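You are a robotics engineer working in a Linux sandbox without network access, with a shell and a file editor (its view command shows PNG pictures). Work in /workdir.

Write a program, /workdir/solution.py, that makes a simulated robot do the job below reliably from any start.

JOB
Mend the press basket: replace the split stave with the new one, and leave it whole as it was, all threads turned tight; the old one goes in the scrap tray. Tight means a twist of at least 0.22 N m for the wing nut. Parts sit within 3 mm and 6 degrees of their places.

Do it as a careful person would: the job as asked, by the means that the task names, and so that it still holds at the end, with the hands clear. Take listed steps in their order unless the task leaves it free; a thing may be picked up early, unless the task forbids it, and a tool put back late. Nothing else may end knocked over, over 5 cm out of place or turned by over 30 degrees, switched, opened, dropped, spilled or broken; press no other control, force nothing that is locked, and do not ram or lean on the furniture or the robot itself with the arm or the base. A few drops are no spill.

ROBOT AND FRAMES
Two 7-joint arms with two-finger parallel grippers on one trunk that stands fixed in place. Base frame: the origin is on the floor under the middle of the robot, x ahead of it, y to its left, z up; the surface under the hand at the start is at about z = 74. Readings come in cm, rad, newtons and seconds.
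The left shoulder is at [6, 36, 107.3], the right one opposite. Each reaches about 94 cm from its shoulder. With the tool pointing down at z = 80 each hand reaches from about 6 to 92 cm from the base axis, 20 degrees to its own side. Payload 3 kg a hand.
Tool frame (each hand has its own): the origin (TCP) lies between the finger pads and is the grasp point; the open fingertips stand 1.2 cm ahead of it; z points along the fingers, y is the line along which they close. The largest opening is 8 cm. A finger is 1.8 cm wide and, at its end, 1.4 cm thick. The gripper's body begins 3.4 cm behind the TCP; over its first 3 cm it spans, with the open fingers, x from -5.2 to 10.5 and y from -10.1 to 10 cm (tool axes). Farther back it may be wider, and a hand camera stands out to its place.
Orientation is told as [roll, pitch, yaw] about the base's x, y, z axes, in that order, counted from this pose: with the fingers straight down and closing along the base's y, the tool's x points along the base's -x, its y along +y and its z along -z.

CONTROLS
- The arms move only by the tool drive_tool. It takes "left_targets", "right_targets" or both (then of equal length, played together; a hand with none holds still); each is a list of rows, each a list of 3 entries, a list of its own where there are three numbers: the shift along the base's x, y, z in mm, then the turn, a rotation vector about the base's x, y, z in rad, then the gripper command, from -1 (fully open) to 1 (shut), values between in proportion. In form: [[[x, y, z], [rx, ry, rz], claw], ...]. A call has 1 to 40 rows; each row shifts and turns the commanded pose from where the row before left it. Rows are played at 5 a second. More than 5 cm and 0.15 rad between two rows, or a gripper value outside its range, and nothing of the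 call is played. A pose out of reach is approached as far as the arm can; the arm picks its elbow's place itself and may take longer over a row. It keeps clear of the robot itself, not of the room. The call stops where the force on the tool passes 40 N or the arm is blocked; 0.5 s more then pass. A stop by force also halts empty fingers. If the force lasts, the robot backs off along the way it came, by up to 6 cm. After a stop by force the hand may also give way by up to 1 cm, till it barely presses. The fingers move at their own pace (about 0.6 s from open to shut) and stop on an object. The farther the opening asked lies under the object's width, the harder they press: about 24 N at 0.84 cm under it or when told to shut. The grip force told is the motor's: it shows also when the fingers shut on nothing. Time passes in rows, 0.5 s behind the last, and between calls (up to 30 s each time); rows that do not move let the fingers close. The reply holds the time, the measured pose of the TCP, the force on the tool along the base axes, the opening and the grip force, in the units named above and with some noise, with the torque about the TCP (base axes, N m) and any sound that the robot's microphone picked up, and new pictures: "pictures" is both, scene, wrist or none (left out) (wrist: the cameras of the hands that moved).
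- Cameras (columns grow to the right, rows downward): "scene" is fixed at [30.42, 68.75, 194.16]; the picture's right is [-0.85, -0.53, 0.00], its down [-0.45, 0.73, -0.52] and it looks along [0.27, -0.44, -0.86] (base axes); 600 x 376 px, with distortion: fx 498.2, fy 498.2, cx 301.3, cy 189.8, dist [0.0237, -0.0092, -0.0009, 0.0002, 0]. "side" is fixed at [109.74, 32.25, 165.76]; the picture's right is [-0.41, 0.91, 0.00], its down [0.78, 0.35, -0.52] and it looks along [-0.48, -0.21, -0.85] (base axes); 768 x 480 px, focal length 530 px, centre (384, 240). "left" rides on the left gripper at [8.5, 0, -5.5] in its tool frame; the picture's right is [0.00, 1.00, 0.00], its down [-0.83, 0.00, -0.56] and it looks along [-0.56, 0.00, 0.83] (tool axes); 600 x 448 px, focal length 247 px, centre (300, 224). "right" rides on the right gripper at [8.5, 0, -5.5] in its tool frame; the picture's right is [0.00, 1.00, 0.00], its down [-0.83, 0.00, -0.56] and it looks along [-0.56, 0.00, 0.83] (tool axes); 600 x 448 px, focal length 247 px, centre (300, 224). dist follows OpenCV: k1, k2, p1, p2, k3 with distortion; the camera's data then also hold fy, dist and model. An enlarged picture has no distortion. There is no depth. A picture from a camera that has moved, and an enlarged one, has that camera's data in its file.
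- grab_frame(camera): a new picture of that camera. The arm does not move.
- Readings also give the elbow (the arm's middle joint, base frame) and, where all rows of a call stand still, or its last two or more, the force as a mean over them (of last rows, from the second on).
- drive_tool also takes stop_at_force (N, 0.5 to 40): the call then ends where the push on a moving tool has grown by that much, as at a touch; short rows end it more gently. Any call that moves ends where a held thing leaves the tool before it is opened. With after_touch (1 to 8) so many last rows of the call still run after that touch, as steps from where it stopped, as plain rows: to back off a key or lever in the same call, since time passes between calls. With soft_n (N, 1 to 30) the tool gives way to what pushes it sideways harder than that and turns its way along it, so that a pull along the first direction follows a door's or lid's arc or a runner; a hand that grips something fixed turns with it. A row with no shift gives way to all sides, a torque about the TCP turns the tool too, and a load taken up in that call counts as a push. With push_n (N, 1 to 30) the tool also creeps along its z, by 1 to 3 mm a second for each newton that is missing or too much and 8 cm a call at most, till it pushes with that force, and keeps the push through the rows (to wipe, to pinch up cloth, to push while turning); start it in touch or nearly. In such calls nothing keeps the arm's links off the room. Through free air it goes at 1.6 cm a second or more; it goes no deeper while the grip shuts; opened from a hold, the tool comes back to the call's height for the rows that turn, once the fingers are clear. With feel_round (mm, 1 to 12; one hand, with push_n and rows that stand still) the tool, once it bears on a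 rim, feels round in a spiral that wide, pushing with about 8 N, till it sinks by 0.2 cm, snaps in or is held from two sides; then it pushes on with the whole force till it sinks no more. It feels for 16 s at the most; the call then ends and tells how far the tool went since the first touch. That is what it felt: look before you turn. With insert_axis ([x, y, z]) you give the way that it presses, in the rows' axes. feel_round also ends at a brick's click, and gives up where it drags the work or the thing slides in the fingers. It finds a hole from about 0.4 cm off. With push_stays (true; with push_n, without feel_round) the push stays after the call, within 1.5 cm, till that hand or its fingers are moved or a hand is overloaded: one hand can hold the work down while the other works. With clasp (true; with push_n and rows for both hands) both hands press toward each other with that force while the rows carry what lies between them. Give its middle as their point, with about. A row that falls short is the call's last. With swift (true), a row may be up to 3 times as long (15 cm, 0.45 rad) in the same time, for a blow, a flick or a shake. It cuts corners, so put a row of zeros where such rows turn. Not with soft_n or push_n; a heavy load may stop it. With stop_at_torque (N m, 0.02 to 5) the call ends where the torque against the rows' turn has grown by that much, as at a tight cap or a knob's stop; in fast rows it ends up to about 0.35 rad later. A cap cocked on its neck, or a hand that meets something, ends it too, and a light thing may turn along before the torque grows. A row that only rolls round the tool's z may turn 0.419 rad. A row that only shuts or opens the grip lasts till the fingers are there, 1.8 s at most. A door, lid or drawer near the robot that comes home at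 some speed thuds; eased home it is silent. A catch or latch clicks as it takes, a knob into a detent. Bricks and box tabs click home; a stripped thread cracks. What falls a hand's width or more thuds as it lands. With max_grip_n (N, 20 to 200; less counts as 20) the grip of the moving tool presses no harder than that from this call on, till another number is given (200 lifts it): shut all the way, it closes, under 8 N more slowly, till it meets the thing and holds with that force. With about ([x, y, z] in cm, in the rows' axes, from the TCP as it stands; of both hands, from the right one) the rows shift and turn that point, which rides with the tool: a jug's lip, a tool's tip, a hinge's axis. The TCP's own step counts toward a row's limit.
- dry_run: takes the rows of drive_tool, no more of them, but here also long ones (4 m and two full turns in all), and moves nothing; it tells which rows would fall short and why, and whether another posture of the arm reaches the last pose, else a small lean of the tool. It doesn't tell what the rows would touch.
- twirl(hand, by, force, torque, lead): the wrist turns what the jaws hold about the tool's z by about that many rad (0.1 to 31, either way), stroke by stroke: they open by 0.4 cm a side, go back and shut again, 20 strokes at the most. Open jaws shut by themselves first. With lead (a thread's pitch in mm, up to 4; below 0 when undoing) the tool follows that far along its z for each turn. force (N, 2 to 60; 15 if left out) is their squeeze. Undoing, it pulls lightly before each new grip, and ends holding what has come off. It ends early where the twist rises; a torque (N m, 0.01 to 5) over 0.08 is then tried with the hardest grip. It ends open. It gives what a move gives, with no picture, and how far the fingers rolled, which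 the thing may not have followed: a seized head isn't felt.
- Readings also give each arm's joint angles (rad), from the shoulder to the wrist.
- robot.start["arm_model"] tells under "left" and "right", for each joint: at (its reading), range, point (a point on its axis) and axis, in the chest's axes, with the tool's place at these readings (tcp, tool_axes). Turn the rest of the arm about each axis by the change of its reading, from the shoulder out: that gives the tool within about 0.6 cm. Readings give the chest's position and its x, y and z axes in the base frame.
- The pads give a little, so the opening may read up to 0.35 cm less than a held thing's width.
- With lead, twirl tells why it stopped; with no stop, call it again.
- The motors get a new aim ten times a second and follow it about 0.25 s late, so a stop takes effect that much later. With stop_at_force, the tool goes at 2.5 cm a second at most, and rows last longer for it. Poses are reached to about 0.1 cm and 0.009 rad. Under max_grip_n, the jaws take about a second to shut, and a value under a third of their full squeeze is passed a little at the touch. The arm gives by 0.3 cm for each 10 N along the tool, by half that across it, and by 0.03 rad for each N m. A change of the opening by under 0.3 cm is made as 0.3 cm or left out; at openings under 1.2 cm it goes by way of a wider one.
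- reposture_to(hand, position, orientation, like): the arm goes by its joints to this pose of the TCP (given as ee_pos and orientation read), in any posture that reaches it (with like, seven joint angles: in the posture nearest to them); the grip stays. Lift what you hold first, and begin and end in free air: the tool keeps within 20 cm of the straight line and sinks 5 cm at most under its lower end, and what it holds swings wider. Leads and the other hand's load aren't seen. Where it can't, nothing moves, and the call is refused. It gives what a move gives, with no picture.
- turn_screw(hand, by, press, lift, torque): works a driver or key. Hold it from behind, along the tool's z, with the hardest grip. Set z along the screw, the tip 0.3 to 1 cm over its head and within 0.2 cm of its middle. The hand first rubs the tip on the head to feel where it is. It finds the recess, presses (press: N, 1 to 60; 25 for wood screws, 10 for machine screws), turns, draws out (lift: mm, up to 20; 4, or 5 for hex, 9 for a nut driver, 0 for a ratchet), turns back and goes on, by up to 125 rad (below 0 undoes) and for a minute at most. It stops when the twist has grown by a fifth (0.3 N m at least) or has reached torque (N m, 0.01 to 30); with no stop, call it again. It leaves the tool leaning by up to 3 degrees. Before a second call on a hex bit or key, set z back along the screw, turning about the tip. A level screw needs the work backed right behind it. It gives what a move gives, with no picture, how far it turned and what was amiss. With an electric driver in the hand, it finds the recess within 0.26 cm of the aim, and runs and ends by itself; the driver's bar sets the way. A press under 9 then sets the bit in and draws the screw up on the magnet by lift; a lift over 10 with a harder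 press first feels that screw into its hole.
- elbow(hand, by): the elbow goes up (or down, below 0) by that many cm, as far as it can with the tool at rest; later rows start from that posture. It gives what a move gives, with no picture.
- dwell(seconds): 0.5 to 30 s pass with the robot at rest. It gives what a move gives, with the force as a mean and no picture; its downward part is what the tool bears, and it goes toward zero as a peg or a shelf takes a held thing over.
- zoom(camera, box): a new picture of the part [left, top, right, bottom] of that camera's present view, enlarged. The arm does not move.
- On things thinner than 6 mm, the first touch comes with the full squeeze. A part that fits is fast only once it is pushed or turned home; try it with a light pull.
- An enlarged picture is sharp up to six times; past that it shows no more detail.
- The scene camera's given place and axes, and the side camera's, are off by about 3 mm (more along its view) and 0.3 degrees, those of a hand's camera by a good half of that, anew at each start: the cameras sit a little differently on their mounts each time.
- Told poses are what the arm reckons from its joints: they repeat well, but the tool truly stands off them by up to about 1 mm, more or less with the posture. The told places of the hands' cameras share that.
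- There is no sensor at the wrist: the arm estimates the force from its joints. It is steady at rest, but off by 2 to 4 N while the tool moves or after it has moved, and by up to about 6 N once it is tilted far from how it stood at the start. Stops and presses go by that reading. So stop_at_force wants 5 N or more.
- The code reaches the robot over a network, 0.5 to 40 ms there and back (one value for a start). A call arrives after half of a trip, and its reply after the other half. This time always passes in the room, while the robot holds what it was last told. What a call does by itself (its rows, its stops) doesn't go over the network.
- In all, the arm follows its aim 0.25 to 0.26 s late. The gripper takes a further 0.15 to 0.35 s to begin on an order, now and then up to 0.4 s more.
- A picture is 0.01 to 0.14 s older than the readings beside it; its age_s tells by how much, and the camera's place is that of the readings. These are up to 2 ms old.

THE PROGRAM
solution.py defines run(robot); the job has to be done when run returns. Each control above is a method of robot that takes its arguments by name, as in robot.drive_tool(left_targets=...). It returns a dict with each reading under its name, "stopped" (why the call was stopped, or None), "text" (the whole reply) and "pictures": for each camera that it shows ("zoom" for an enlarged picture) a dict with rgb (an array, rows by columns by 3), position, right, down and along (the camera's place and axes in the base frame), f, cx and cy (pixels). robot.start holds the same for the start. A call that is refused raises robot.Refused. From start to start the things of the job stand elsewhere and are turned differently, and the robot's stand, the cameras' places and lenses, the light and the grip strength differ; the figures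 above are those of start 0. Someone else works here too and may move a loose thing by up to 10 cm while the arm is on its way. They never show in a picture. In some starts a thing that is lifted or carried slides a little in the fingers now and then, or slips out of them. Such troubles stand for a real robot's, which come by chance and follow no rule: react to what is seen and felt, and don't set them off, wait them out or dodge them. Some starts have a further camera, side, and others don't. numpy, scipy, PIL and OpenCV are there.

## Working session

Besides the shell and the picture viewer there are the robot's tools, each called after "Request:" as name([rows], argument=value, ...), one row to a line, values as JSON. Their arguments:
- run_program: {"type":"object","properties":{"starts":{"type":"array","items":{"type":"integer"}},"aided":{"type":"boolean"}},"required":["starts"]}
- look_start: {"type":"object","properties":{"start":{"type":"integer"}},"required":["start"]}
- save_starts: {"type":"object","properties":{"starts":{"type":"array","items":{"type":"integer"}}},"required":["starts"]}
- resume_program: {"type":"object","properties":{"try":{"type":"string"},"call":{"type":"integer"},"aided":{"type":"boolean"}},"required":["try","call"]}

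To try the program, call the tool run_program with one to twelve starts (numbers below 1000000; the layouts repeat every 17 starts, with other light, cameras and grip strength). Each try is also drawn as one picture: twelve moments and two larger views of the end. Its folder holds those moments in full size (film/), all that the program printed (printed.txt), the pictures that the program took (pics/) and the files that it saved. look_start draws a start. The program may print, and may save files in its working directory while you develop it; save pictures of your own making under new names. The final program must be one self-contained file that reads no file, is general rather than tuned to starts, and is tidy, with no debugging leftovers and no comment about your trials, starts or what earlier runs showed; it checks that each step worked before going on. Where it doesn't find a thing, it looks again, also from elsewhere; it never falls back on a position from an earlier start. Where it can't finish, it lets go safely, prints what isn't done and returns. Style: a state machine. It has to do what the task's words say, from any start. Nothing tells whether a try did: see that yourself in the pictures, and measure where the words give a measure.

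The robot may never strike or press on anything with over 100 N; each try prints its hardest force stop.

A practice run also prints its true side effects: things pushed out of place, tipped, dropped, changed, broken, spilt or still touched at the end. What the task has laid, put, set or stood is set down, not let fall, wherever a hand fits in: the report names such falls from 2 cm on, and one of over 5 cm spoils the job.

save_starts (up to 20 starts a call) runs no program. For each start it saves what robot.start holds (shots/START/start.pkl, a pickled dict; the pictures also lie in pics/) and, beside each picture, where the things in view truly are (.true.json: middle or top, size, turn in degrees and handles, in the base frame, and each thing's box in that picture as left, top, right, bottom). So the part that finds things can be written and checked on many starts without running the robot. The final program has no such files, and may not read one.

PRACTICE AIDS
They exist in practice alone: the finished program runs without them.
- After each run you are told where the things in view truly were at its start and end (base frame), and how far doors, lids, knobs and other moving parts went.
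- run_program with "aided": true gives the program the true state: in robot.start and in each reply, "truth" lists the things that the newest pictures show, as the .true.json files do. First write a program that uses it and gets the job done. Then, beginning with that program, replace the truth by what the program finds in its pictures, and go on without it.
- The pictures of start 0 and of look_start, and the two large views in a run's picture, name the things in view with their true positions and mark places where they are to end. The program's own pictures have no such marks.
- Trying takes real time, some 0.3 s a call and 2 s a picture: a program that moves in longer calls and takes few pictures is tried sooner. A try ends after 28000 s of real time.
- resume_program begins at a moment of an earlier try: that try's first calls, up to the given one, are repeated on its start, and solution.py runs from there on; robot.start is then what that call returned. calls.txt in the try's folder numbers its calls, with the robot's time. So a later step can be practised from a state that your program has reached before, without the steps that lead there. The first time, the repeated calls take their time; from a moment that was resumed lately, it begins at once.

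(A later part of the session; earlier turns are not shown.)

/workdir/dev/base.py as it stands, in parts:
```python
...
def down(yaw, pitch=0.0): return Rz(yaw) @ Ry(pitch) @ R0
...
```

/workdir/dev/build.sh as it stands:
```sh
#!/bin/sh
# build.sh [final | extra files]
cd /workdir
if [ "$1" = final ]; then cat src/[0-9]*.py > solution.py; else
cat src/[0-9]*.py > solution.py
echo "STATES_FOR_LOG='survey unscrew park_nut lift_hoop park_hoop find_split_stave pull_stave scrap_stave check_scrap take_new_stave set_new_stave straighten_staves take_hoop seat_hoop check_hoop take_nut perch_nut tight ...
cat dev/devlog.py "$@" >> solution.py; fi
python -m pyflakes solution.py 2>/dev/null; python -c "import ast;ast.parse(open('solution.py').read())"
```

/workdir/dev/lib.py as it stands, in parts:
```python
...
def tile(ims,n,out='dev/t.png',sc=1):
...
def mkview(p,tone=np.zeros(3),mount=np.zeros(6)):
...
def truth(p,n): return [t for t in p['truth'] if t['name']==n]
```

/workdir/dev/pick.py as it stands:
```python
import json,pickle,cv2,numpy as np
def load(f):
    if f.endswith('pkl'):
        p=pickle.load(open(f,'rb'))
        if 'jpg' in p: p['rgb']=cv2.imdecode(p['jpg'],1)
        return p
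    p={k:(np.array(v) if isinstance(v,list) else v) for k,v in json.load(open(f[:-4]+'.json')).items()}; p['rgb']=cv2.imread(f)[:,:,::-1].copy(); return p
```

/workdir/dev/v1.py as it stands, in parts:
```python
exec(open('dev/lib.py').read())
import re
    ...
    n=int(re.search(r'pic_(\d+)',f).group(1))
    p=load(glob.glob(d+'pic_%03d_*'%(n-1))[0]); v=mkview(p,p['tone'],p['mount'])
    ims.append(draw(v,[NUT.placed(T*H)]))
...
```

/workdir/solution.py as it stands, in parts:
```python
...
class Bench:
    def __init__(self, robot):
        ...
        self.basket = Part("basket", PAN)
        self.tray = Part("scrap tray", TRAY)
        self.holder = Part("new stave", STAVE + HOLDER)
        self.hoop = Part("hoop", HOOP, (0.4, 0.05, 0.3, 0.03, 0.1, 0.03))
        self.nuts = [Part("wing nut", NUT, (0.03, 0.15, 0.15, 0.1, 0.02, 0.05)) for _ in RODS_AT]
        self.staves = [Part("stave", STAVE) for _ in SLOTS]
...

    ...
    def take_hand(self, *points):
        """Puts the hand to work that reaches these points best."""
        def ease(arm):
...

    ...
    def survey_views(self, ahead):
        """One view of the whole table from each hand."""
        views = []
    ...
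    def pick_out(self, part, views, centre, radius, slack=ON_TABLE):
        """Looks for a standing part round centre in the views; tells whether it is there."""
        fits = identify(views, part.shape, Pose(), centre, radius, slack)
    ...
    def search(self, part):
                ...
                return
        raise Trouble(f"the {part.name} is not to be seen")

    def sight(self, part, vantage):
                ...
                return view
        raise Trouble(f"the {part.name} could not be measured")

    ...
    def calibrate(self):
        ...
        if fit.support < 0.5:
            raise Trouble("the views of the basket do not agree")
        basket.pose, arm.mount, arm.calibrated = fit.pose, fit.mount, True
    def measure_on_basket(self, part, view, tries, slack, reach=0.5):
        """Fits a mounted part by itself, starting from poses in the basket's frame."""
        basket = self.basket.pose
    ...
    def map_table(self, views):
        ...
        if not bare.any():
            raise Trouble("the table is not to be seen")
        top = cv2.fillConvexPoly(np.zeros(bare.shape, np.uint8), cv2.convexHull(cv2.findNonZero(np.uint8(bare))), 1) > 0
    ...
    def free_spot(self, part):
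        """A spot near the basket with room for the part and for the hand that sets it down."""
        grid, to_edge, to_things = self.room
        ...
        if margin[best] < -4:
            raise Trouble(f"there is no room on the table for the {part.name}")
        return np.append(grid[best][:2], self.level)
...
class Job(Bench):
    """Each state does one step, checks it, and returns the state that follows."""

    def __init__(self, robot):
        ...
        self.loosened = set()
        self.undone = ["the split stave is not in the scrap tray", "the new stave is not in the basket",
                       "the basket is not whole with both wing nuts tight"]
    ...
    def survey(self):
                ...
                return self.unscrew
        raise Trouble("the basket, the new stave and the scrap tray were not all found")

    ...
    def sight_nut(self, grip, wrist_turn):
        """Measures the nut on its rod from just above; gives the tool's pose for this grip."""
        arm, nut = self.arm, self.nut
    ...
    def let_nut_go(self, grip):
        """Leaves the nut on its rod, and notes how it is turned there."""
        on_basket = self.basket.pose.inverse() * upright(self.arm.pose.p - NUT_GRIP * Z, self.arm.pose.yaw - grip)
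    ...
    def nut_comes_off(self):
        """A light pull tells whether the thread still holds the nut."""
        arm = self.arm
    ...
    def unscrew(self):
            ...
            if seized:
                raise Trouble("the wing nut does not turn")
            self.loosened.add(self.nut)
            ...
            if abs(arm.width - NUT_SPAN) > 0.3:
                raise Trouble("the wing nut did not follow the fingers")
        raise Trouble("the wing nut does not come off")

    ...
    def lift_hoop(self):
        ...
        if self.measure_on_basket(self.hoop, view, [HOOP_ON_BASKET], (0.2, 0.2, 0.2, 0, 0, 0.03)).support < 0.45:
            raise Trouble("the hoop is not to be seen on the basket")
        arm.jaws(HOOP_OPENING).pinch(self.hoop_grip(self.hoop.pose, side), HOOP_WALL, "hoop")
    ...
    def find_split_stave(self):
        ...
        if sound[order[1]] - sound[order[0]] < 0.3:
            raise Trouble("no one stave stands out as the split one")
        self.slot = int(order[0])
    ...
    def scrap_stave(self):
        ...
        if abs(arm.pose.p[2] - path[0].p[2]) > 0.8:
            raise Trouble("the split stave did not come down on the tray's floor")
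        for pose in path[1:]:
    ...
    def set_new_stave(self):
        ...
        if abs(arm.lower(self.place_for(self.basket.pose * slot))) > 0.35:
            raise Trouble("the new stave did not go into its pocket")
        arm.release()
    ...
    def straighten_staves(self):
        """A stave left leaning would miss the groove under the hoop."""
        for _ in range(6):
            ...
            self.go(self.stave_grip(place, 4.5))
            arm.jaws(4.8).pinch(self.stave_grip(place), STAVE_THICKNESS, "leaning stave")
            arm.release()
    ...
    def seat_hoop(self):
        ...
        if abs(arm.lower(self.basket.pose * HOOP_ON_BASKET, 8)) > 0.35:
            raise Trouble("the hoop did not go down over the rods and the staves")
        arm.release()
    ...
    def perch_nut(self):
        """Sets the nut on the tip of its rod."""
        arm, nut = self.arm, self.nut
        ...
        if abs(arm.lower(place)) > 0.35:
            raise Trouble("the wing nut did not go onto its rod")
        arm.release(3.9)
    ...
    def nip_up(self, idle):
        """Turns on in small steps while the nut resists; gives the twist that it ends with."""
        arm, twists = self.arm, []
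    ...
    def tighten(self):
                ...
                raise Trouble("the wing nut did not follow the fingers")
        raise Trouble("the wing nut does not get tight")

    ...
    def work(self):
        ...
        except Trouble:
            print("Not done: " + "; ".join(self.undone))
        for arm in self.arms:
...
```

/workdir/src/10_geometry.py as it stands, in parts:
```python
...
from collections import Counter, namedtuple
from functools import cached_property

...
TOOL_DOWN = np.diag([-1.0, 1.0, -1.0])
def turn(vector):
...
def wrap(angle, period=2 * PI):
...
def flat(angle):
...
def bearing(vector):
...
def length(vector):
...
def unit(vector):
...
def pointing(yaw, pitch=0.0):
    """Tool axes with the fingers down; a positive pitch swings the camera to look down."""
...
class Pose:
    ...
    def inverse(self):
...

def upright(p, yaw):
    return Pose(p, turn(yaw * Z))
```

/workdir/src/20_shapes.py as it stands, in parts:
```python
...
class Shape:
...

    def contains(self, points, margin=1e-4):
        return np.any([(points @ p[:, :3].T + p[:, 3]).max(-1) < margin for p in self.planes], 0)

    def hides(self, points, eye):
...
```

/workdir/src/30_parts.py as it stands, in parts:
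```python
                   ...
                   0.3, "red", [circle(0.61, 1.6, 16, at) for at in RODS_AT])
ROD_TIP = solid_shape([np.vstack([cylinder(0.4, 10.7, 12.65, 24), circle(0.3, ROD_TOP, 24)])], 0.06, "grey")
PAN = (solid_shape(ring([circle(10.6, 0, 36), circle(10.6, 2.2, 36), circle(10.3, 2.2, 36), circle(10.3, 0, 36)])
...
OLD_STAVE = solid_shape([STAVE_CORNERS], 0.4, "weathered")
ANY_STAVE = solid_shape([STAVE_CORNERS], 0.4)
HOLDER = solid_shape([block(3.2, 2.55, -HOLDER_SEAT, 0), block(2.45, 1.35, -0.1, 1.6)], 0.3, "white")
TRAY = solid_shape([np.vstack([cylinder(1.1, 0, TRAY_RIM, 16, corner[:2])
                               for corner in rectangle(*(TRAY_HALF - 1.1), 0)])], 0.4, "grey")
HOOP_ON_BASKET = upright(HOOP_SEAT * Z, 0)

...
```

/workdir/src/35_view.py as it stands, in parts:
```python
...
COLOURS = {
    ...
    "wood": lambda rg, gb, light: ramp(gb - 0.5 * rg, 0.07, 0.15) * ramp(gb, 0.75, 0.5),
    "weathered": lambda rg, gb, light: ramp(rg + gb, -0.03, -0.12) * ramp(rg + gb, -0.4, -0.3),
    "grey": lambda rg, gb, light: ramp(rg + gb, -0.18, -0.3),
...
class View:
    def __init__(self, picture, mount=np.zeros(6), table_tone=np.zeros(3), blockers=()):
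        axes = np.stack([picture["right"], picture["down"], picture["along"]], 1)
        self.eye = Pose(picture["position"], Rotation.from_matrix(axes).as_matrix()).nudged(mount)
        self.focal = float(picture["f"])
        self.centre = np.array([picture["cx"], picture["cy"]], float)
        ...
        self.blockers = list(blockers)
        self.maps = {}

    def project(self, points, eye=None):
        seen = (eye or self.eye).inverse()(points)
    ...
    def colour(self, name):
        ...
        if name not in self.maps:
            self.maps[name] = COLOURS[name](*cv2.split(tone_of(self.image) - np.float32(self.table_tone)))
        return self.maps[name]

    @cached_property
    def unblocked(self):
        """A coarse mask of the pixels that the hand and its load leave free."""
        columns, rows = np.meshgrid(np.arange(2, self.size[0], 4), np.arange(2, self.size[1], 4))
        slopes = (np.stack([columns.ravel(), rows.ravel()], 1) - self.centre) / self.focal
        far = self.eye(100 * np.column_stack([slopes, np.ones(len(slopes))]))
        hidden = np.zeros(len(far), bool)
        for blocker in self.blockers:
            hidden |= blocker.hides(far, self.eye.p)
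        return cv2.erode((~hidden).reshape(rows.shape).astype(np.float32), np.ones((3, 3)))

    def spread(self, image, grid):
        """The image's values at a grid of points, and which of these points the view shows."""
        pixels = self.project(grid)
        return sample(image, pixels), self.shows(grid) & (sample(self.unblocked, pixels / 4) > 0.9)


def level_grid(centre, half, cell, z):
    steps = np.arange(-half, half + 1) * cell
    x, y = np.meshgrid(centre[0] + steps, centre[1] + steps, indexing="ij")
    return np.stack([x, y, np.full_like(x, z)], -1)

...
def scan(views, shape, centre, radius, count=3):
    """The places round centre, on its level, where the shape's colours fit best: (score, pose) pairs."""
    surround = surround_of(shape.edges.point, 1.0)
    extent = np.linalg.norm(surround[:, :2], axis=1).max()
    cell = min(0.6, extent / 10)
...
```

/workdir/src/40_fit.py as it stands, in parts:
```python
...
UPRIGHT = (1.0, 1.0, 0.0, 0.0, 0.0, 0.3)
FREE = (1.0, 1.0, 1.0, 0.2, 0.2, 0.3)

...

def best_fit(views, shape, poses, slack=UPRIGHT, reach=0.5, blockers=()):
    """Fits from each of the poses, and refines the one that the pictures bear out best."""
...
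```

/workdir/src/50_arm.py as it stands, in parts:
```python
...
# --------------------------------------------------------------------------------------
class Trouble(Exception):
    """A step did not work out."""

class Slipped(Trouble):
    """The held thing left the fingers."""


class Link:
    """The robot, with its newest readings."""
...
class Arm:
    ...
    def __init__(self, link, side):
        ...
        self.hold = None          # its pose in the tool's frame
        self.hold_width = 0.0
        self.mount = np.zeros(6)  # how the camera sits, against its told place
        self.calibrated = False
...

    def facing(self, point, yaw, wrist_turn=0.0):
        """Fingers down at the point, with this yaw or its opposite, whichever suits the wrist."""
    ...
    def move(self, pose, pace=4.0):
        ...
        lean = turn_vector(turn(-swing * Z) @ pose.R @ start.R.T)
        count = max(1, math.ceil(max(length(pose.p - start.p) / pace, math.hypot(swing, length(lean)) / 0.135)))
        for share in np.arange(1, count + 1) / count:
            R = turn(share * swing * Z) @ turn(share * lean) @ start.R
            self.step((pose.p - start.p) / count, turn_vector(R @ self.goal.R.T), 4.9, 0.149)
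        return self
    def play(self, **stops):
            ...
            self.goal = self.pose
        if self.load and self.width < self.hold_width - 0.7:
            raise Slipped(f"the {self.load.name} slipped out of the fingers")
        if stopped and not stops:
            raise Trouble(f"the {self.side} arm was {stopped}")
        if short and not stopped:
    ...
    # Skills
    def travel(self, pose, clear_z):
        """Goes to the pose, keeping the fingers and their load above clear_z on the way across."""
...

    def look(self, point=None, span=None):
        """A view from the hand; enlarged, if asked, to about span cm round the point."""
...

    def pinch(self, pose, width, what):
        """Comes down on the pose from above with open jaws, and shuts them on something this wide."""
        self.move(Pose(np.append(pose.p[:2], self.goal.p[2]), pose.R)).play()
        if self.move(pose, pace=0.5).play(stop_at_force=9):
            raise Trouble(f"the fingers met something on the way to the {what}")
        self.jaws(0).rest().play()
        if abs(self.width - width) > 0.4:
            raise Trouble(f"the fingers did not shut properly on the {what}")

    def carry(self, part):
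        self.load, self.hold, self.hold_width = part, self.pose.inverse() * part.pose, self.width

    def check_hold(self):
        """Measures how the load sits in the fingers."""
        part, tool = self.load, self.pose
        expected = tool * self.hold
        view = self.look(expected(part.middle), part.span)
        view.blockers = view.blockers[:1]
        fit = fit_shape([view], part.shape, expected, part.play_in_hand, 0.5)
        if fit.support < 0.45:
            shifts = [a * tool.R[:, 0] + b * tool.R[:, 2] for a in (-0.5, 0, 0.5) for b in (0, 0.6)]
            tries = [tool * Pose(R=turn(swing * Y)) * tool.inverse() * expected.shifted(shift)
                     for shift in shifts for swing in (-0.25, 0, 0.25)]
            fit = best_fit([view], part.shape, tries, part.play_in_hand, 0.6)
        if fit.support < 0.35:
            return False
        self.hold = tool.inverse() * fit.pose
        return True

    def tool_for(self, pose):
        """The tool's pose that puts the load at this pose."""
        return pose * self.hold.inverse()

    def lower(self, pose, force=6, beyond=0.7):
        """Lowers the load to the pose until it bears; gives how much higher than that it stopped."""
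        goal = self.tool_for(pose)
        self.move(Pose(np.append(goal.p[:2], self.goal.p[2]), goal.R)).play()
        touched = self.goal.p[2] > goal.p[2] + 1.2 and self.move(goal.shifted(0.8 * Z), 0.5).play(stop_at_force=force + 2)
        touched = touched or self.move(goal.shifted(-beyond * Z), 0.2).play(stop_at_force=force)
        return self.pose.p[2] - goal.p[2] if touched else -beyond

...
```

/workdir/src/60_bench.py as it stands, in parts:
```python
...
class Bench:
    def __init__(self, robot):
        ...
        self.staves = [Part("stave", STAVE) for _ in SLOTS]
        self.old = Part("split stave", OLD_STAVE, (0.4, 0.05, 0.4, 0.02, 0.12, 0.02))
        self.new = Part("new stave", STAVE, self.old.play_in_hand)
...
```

View /workdir/dev/t.png

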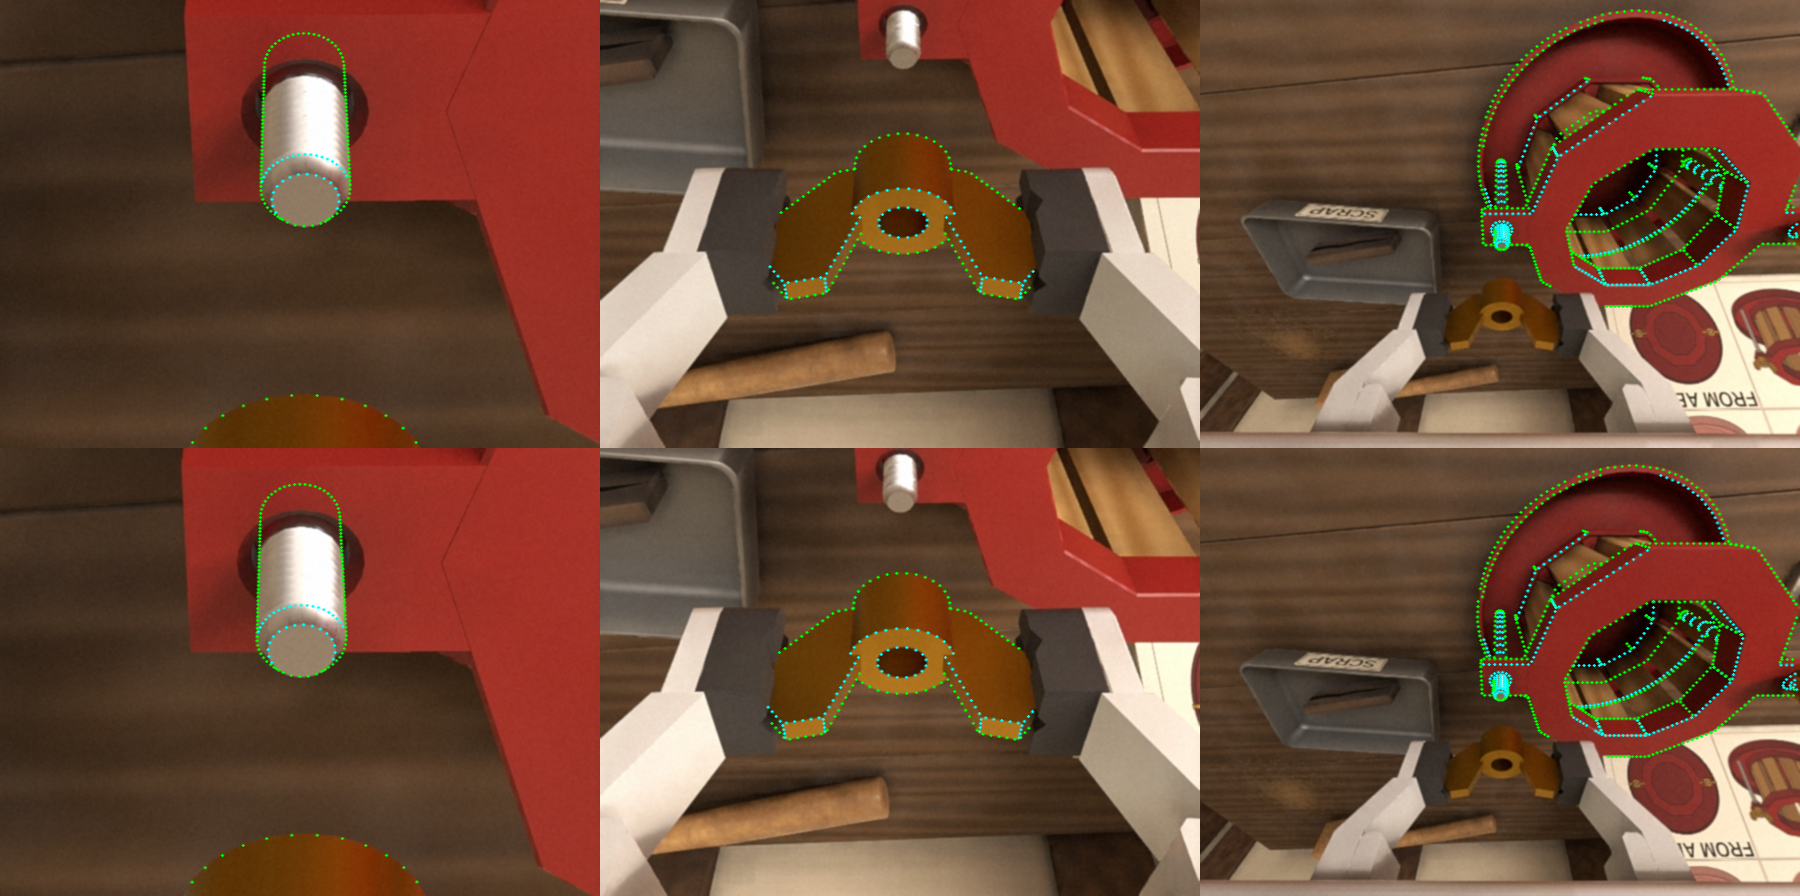

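```bash
cd /workdir && cat > dev/v2.py <<'EOF'
exec(open('dev/lib.py').read())
import re
ims=[]
for s in range(4):
    d=f'runs/010_start{s}/'
    L=open(d+'log.txt').read()
    seg=L[L.index('== pull_stave'):L.index('== take_new_stave')]
    ns=[int(x) for x in re.findall(r'#(\d+) look',seg)][-3:]
    for n in ns:
        p=load(glob.glob(d+'pic_%03d_*'%n)[0]); ims.append(p['rgb'][:,:,::-1])
tile(ims,3,sc=0.9)
EOF
python dev/v2.py
```

```text
(no output)
```

View /workdir/dev/t.png

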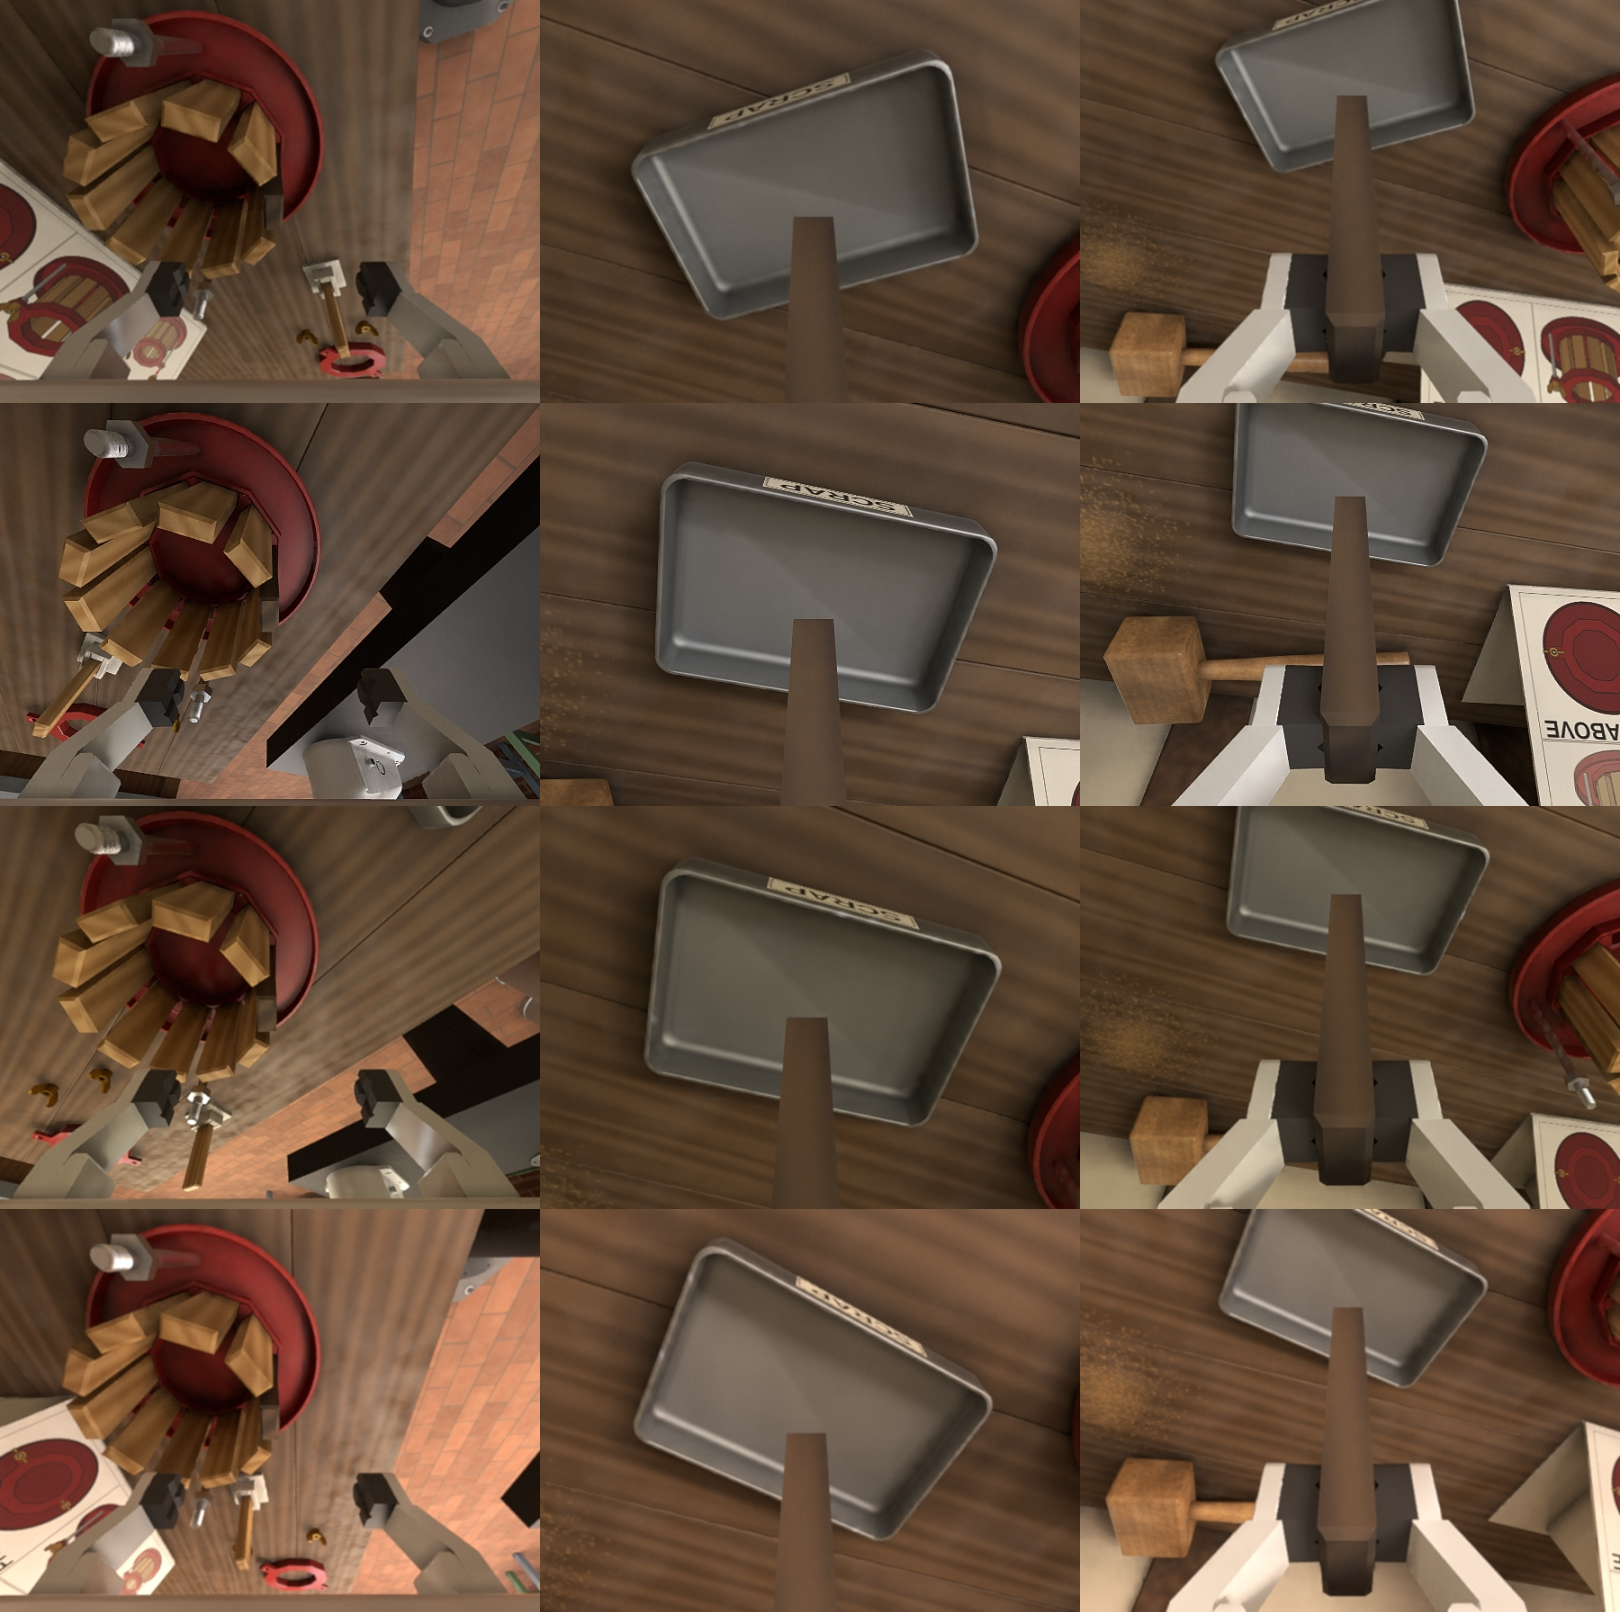

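```bash
cd /workdir && cat > dev/v3.py <<'EOF'
exec(open('dev/lib.py').read())
import re
np.set_printoptions(precision=2,suppress=True)
ims=[]
for s in range(4):
    d=f'runs/010_start{s}/'
    L=open(d+'log.txt').read()
    seg=L[L.index('== scrap_stave'):L.index('== take_new_stave')]
    n=[int(x) for x in re.findall(r'#(\d+) look',seg)][-1]
    p=load(glob.glob(d+'pic_%03d_*'%n)[0]); v=mkview(p,p['tone'],p['mount']); T=tone_of(v.image)-p['tone']
    print(s,'tone',p['tone'],'side',T[180:300,290:312].reshape(-1,3).mean(0),T[180:300,290:312].reshape(-1,3).std(0),'table',T[180:240,180:260].reshape(-1,3).mean(0),T[180:240,180:260].reshape(-1,3).std(0))
    seg=L[L.index('== find_split'):L.index('== pull_stave')]
    n=[int(x) for x in re.findall(r'#(\d+) look',seg)][-1]
    p=load(glob.glob(d+'pic_%03d_*'%n)[0]); v=mkview(p,p['tone'],p['mount']); T=np.float32(tone_of(v.image)-p['tone'])
    for nm in('split stave','stave'):
        t=truth(p,nm)[0]; P=upright(np.array(t['centre'])-5*Z,math.radians(t['yaw']))
        print('   top',nm,sample(T,v.project(P(rectangle(.6,.15,10.15)))[None])[0].mean(0))
    ims.append(p['rgb'][:,:,::-1]); ims.append(np.clip(128+T[:,:,::-1]*[100,500,500],0,255).astype('u1'))
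tile(ims,4,sc=0.75)
EOF
python dev/v3.py; ls runs; ls runs/008_start8 | head -30
```

```text
0 tone [0.26 0.28 4.01] side [-0.01 -0.01  0.26] [0.01 0.01 0.03] table [0.   0.04 0.16] [0.07 0.08 0.1 ]
   top split stave [-0.05 -0.06  0.15]
   top stave [0.03 0.21 0.71]
1 tone [0.24 0.25 4.17] side [-0.01 -0.    0.17] [0.01 0.01 0.02] table [ 0.03  0.07 -0.  ] [0.01 0.02 0.07]
   top split stave [-0.04 -0.05  0.06]
   top stave [0.04 0.21 0.63]
2 tone [0.29 0.37 4.  ] side [-0.03 -0.02  0.2 ] [0.01 0.01 0.03] table [0.01 0.07 0.18] [0.01 0.02 0.06]
   top split stave [-0.05 -0.07  0.4 ]
   top stave [0.01 0.22 0.91]
3 tone [0.33 0.32 4.15] side [-0.03 -0.03  0.32] [0.01 0.01 0.03] table [0.01 0.05 0.21] [0.01 0.02 0.07]
   top split stave [-0.05 -0.07  0.14]
   top stave [0.02 0.21 0.69]
002_start7
003_start7
004_start7
005_start7
006_start0
006_start1
006_start2
006_start3
007_start7
008_start0
008_start1
008_start2
008_start3
008_start4
008_start5
008_start6
008_start7
008_start8
009_start0
009_start1
009_start2
009_start3
009_start5
010_start0
010_start1
010_start2
010_start3
011_start2
calls.txt
film
film.png
log.txt
pic_003_surveyL.pkl
pic_004_surveyR.pkl
pic_005_surveyzoom.pkl
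pic_008_cal.pkl
pic_010_cal.pkl
pic_012_cal.pkl
pic_015_new.pkl
pic_017_newabove.pkl
pic_019_newgrip.pkl
pic_021_newlift.pkl
pic_023_newheld.pkl
pic_027_layabove.pkl
pic_030_lay.pkl
pic_032_lay.pkl
pic_034_lay.pkl
pic_036_lay.pkl
pic_038_lay.pkl
pic_040_laid.pkl
pics
printed.txt
solution.py
```

View /workdir/dev/t.png

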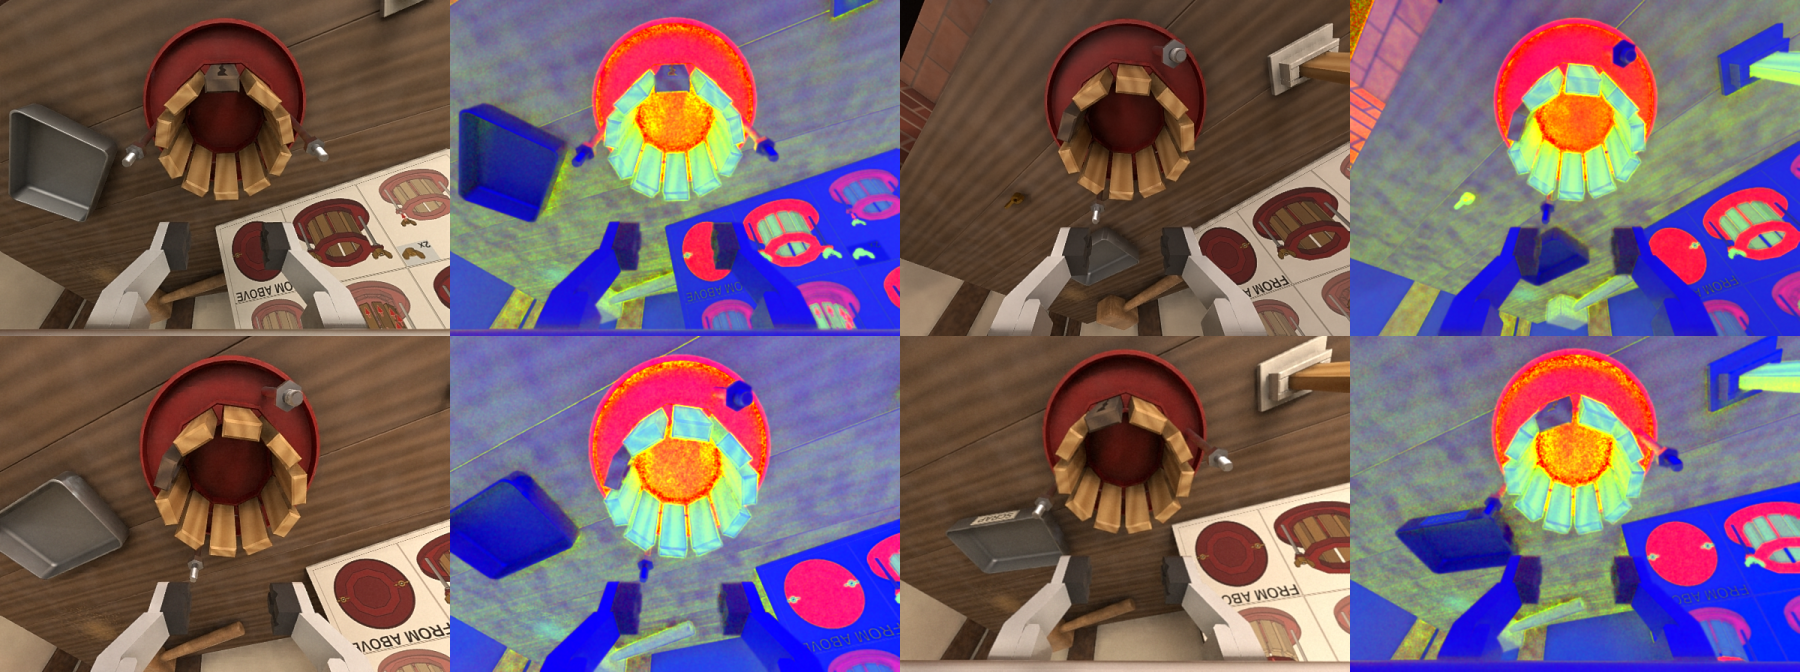

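```bash
cd /workdir && cp -r src old/src_v1 && python - <<'EOF'
import re
def sub(f,a,b,n=1):
    s=open(f).read(); assert a in s,(f,a); open(f,'w').write(s.replace(a,b,n))
sub('src/10_geometry.py','from functools import cached_property','from functools import cached_property, lru_cache')
sub('src/10_geometry.py','''def upright(p, yaw):
    return Pose(p, turn(yaw * Z))
''','''def upright(p, yaw):
    return Pose(p, turn(yaw * Z))


def at_height(point, z):
    return np.array([point[0], point[1], z], float)


def slant(tool):
    """How far the fingers point away from straight down."""
    return PI - tool.tilt


def rising(tool):
    """The steepest way up that slides a thing out from between the jaws."""
    return unit(Z - tool.R[2, 1] * tool.R[:, 1])


HALF_TURN = upright((0, 0, 0), PI)
''')
sub('src/20_shapes.py','''    def contains(self, points, margin=1e-4):
        return np.any([(points @ p[:, :3].T + p[:, 3]).max(-1) < margin for p in self.planes], 0)
''','''    def distance(self, points):
        """How far the points are outside the shape at the least; below zero inside it."""
        return np.min([(points @ p[:, :3].T + p[:, 3]).max(-1) for p in self.planes], 0)

    def contains(self, points, margin=1e-4):
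        return self.distance(points) < margin

    def resting(self, rotation):
        """The pose, turned like this, in which the shape touches z = 0 with its middle over the origin."""
        points = self.edges.point @ turn(rotation).T
        return Pose(-at_height((points.min(0) + points.max(0)) / 2, points[:, 2].min()), turn(rotation))
''')

s=open('src/30_parts.py').read()
s=s.replace('ANY_STAVE = solid_shape([STAVE_CORNERS], 0.4)\n','')
s=s.replace('''HOOP_ON_BASKET = upright''','''TRAY_WALLS = solid_shape(ring([rectangle(*(TRAY_HALF - inset), z) for inset in (0, 0.5) for z in (0, TRAY_RIM)])
                         + [block(*TRAY_HALF, 0, TRAY_FLOOR)], 0.6)
HOOP_ON_BASKET = upright''')
s=s.replace('''ROD_TIP = solid_shape([np.vstack([cylinder(0.4, 10.7, 12.65, 24)''','''ROD_TIP = solid_shape([np.vstack([cylinder(0.4, NUT_SEAT, 12.65, 24)''')
s=s.rstrip('\n')+'''


@lru_cache(None)
def hand_shape(width):
    """The room that the hand takes up: body, fittings, camera, flange and fingers."""
    solids = [np.vstack([rectangle(2.2, 10.4, -3.3), rectangle(3.2, 10.4, -11)]), block(1.4, 1.9, -8.5, -4.2, (-4, 0)),
              np.array([[x, y, z] for x, z in ((2, -8), (9.2, -4.2), (11.3, -6.8), (9, -9), (2, -11)) for y in (-2, 2)]),
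              cylinder(4.8, -24, -10.5, 8), block(2.2, 5, -16, -11, (0, 5))]
    for side in (1, -1):
        tip = (0, side * (width / 2 + 0.7))
        solids += [block(0.9, 0.7, -0.7, 1.2, tip),
                   np.vstack([rectangle(0.9, 0.7, -0.7, tip), rectangle(1.1, 0.9, -3.4, (0, side * (width / 2 + 1.7)))])]
    return solid_shape(solids, 0.8)


# --------------------------------------------------------------------------------------
# Ways to hold the parts, to set them down, and ways in which they may lie after a fall
# --------------------------------------------------------------------------------------
Grip = namedtuple("Grip", "tool width usual")  # the tool's pose in the part's frame
NUT_GRIP, HOOP_GRIP, STAVE_GRIP = 1.7, 1.45, 8.9  # the TCP's height over each part's foot
BY_HUB, BY_WINGS = 0.0, PI / 2  # the tool's yaw against the nut's
STEP = PI / 12


def grips_at(point, yaw, width, pitches=None):
    """Grips that shut on the point across yaw: the usual ones from above, or the pitched ones."""
    return [Grip(Pose(point, pointing(yaw + half, pitch * STEP)), width, pitches is None)
            for half in (0, PI) for pitch in pitches or [0]]


def opening_for(width):
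    return min(width + 2.2, 5.7)


NUT_GRIPS = (grips_at(NUT_GRIP * Z, BY_WINGS, NUT_SPAN) + grips_at(NUT_GRIP * Z, BY_HUB, NUT_HUB, range(-3, 4))
             + [grip for skew in (0, -0.25, 0.25) for grip in grips_at(NUT_GRIP * Z, BY_WINGS + skew, NUT_SPAN, range(24))])
HOOP_GRIPS = [grip for yaw in np.array([0, 5, 1, 4, 6, 9]) * PI / 5
              for grip in grips_at(STAVE_CIRCLE * flat(yaw + PI / 2) + HOOP_GRIP * Z, yaw, HOOP_WALL)]
STAVE_GRIPS = (grips_at(STAVE_GRIP * Z, 0, STAVE_THICKNESS)
               + [grip for yaw, width in ((0, STAVE_THICKNESS), (PI / 2, STAVE_WIDTH))
                  for height, pitches in ((STAVE_GRIP, range(-6, 7)), (STAVE_LENGTH - STAVE_GRIP, range(6, 19)),
                                          (STAVE_LENGTH / 2, (*range(3, 10), *range(15, 22))))
                  for grip in grips_at(height * Z, yaw, width, pitches)])

# A rest is (cost, turn from upright). A nut let go with a small lean settles on its foot.
ON_ITS_SIDE = [side * PI / 2 * axis for side in (1, -1) for axis in (X, Y)]
NUT_RESTS = [(0, 0 * X)] + [(cost, side * lean * X) for side in (1, -1) for cost, lean in ((0.4, STEP), (2, 2 * STEP), (5, PI / 2))]
HOOP_RESTS = [(0, 0 * X)]
NEW_RESTS = [(0, 0 * X), (1, PI * X)] + [(5, rotation) for rotation in ON_ITS_SIDE]
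OLD_RESTS = [(5, 0 * X)] + [(0, rotation) for rotation in ON_ITS_SIDE]

NUT_FALLS = [0 * X, PI / 2 * X, PI * X]
HOOP_FALLS = [0 * X] + [lean * axis for lean in (0.3, 0.6) for axis in (X, Y)]
STAVE_FALLS = [0 * X] + [k * STEP * axis for k in range(1, 7) for axis in (X, Y)]
END_OVER_END = Pose(STAVE_LENGTH * Z, turn(PI * X))


'''
open('src/30_parts.py','w').write(s)

sub('src/35_view.py','''ramp(rg + gb, -0.03, -0.12) * ramp(rg + gb, -0.4, -0.3),''','''ramp(abs(rg + gb + 0.05), 0.2, 0.13) * ramp(abs(rg - gb), 0.2, 0.12),''')
sub('src/35_view.py','''        self.eye = Pose(picture["position"], Rotation.from_matrix(axes).as_matrix()).nudged(mount)
''','''        self.told_eye = Pose(picture["position"], Rotation.from_matrix(axes).as_matrix())
        self.eye = self.told_eye.nudged(mount)
''')
sub('src/35_view.py','''        self.maps = {}
''','''        self.maps = {}
        self.changed = np.float32(1)
''')
sub('src/35_view.py','''            self.maps[name] = COLOURS[name](*cv2.split(tone_of(self.image) - np.float32(self.table_tone)))
        return self.maps[name]

    @cached_property
    def unblocked(self):
        """A coarse mask of the pixels that the hand and its load leave free."""
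        columns, rows = np.meshgrid(np.arange(2, self.size[0], 4), np.arange(2, self.size[1], 4))
        slopes = (np.stack([columns.ravel(), rows.ravel()], 1) - self.centre) / self.focal
        far = self.eye(100 * np.column_stack([slopes, np.ones(len(slopes))]))
        hidden = np.zeros(len(far), bool)
        for blocker in self.blockers:
            hidden |= blocker.hides(far, self.eye.p)
        return cv2.erode((~hidden).reshape(rows.shape).astype(np.float32), np.ones((3, 3)))
''','''            self.maps[name] = COLOURS[name](*cv2.split(tone_of(self.image) - np.float32(self.table_tone)))
        return self.maps[name] if name == "table" else self.maps[name] * self.changed

    def rays(self, step):
        """Directions through a grid of pixels, in the camera's frame."""
        pixels = np.stack(np.meshgrid(*(np.arange(step / 2, size, step) for size in self.size)), -1)
        return np.dstack([(pixels - self.centre) / self.focal, np.ones(pixels.shape[:2])])

    def compare_with(self, earlier):
        """From now on only what differs from an earlier view from the same place has a colour."""
        pixels = earlier.project(self.told_eye(50 * self.rays(1)), earlier.told_eye)
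        change = cv2.GaussianBlur(tone_of(self.image) - sample(tone_of(earlier.image), pixels), (0, 0), 1.2)
        rg, gb, light = cv2.split(change - np.median(change, (0, 1)))
        self.changed = ramp(np.hypot((rg + gb) / 0.08, light / 0.14), 0.5, 1.0)

    @cached_property
    def unblocked(self):
        """A coarse mask of the pixels that the blockers leave free."""
        far = self.eye(100 * self.rays(4))
        hidden = np.zeros(far.shape[:2], bool)
        for blocker in self.blockers:
            hidden |= blocker.hides(far.reshape(-1, 3), self.eye.p).reshape(hidden.shape)
        return cv2.erode(np.float32(~hidden), np.ones((3, 3)))
''')
sub('src/35_view.py','''    surround = surround_of(shape.edges.point, 1.0)
''','''    surround = surround_of(shape.edges.point, 1.0)
''')

s=open('src/40_fit.py').read()
i=s.index('def best_fit')
s=s[:i]+'''def fit_about(frame, views, shape, pose, slack, reach, blockers=()):
    """Like fit_shape, with the slack along and about the axes of another frame."""
    offset = frame.inverse() * pose
    fit = fit_shape(views, shape.placed(offset), frame, slack, reach, blockers)
    return fit._replace(pose=fit.pose * offset)


def merit(fit):
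    return fit.support * min(1, fit.count / 20)


def best_fit(views, shape, poses, slack=UPRIGHT, reach=0.5, blockers=()):
    """Fits from each of the poses, and refines the one that the pictures bear out best."""
    best = max((fit_shape(views, shape, pose, slack, reach, blockers) for pose in poses), key=merit)
    return fit_shape(views, shape, best.pose, slack, reach / 2, blockers)


def turned_copies(pose, count=5):
    return [pose * upright((0, 0, 0), k * PI / count) for k in range(count)]


def fit_standing(views, shape, centre, radius, slack):
    """The best fit of an upright shape anywhere round centre."""
    fits = [Fit(Pose(), 0.0, 0, None)]
    for score, place in scan(views, shape, centre, radius):
        if score > 0.08:
            rough = fit_shape(views, shape, place, slack, 1.0).pose
            fits.append(best_fit(views, shape, turned_copies(rough), slack, 1.0))
    return max(fits, key=merit)


def likely_poses(views, shape, rotations, centre, radius):
    """Poses round centre, on its level, in which the shape's colours fit: (score, pose) pairs."""
    rests = [shape.resting(rotation) for rotation in rotations]
    return [(score, place * rest) for rest in rests
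            for score, place in scan(views, shape.placed(rest), centre, radius, 2) if score > 0.06]


def fit_any_way(views, shape, poses, blockers):
    """The best fit of a shape that may lie in any way, starting from these poses."""
    middle = shape.edges.point.mean(0)

    def refit(pose, reach):
        return fit_about(Pose(pose(middle)), views, shape, pose, FREE, reach, blockers)

    best = max((refit(pose, 1.0) for pose in poses), key=merit)
    best = max((refit(pose, 0.8) for pose in turned_copies(best.pose, 10)), key=merit)
    return refit(best.pose, 0.4)


'''
s=s.replace('FREE = (1.0, 1.0, 1.0, 0.2, 0.2, 0.3)','FREE = (1.0, 1.0, 1.0, 0.3, 0.3, 0.3)')
open('src/40_fit.py','w').write(s)

s=open('src/50_arm.py').read()
s=s.replace('''class Slipped(Trouble):
    """The held thing left the fingers."""


''','')
s=s.replace('''        self.hold_width = 0.0
''','''        self.grip = None          # the way it was taken, with the width that the jaws found
''')
s=s.replace('''    def facing(self''','''    def ease(self, pose):
        """The least of the margins, in about cm, that the arm has at this pose."""
        return min(self.spare_reach(pose) - 0.5, length(self.wrist(pose)) - 26,
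                   8 * (2.6 - abs(self.wrist_turn(pose))), 20 * (1.15 - slant(pose)))

    def facing(self''')
s=s.replace('''        if self.load and self.width < self.hold_width - 0.7:
            raise Slipped(f"the {self.load.name} slipped out of the fingers")
        if stopped and not stops:
''','''        slipped = "left the tool" in (stopped or "")
        if self.load and (slipped or self.width < self.grip.width - 0.7):
            raise Trouble(f"the {self.part_with(astray=True).name} slipped out of the fingers")
        if stopped and (slipped or not stops):
''')
i=s.index('    def travel('); j=s.index('    def look(')
s=s[:i]+'''    def travel(self, pose, height, by=()):
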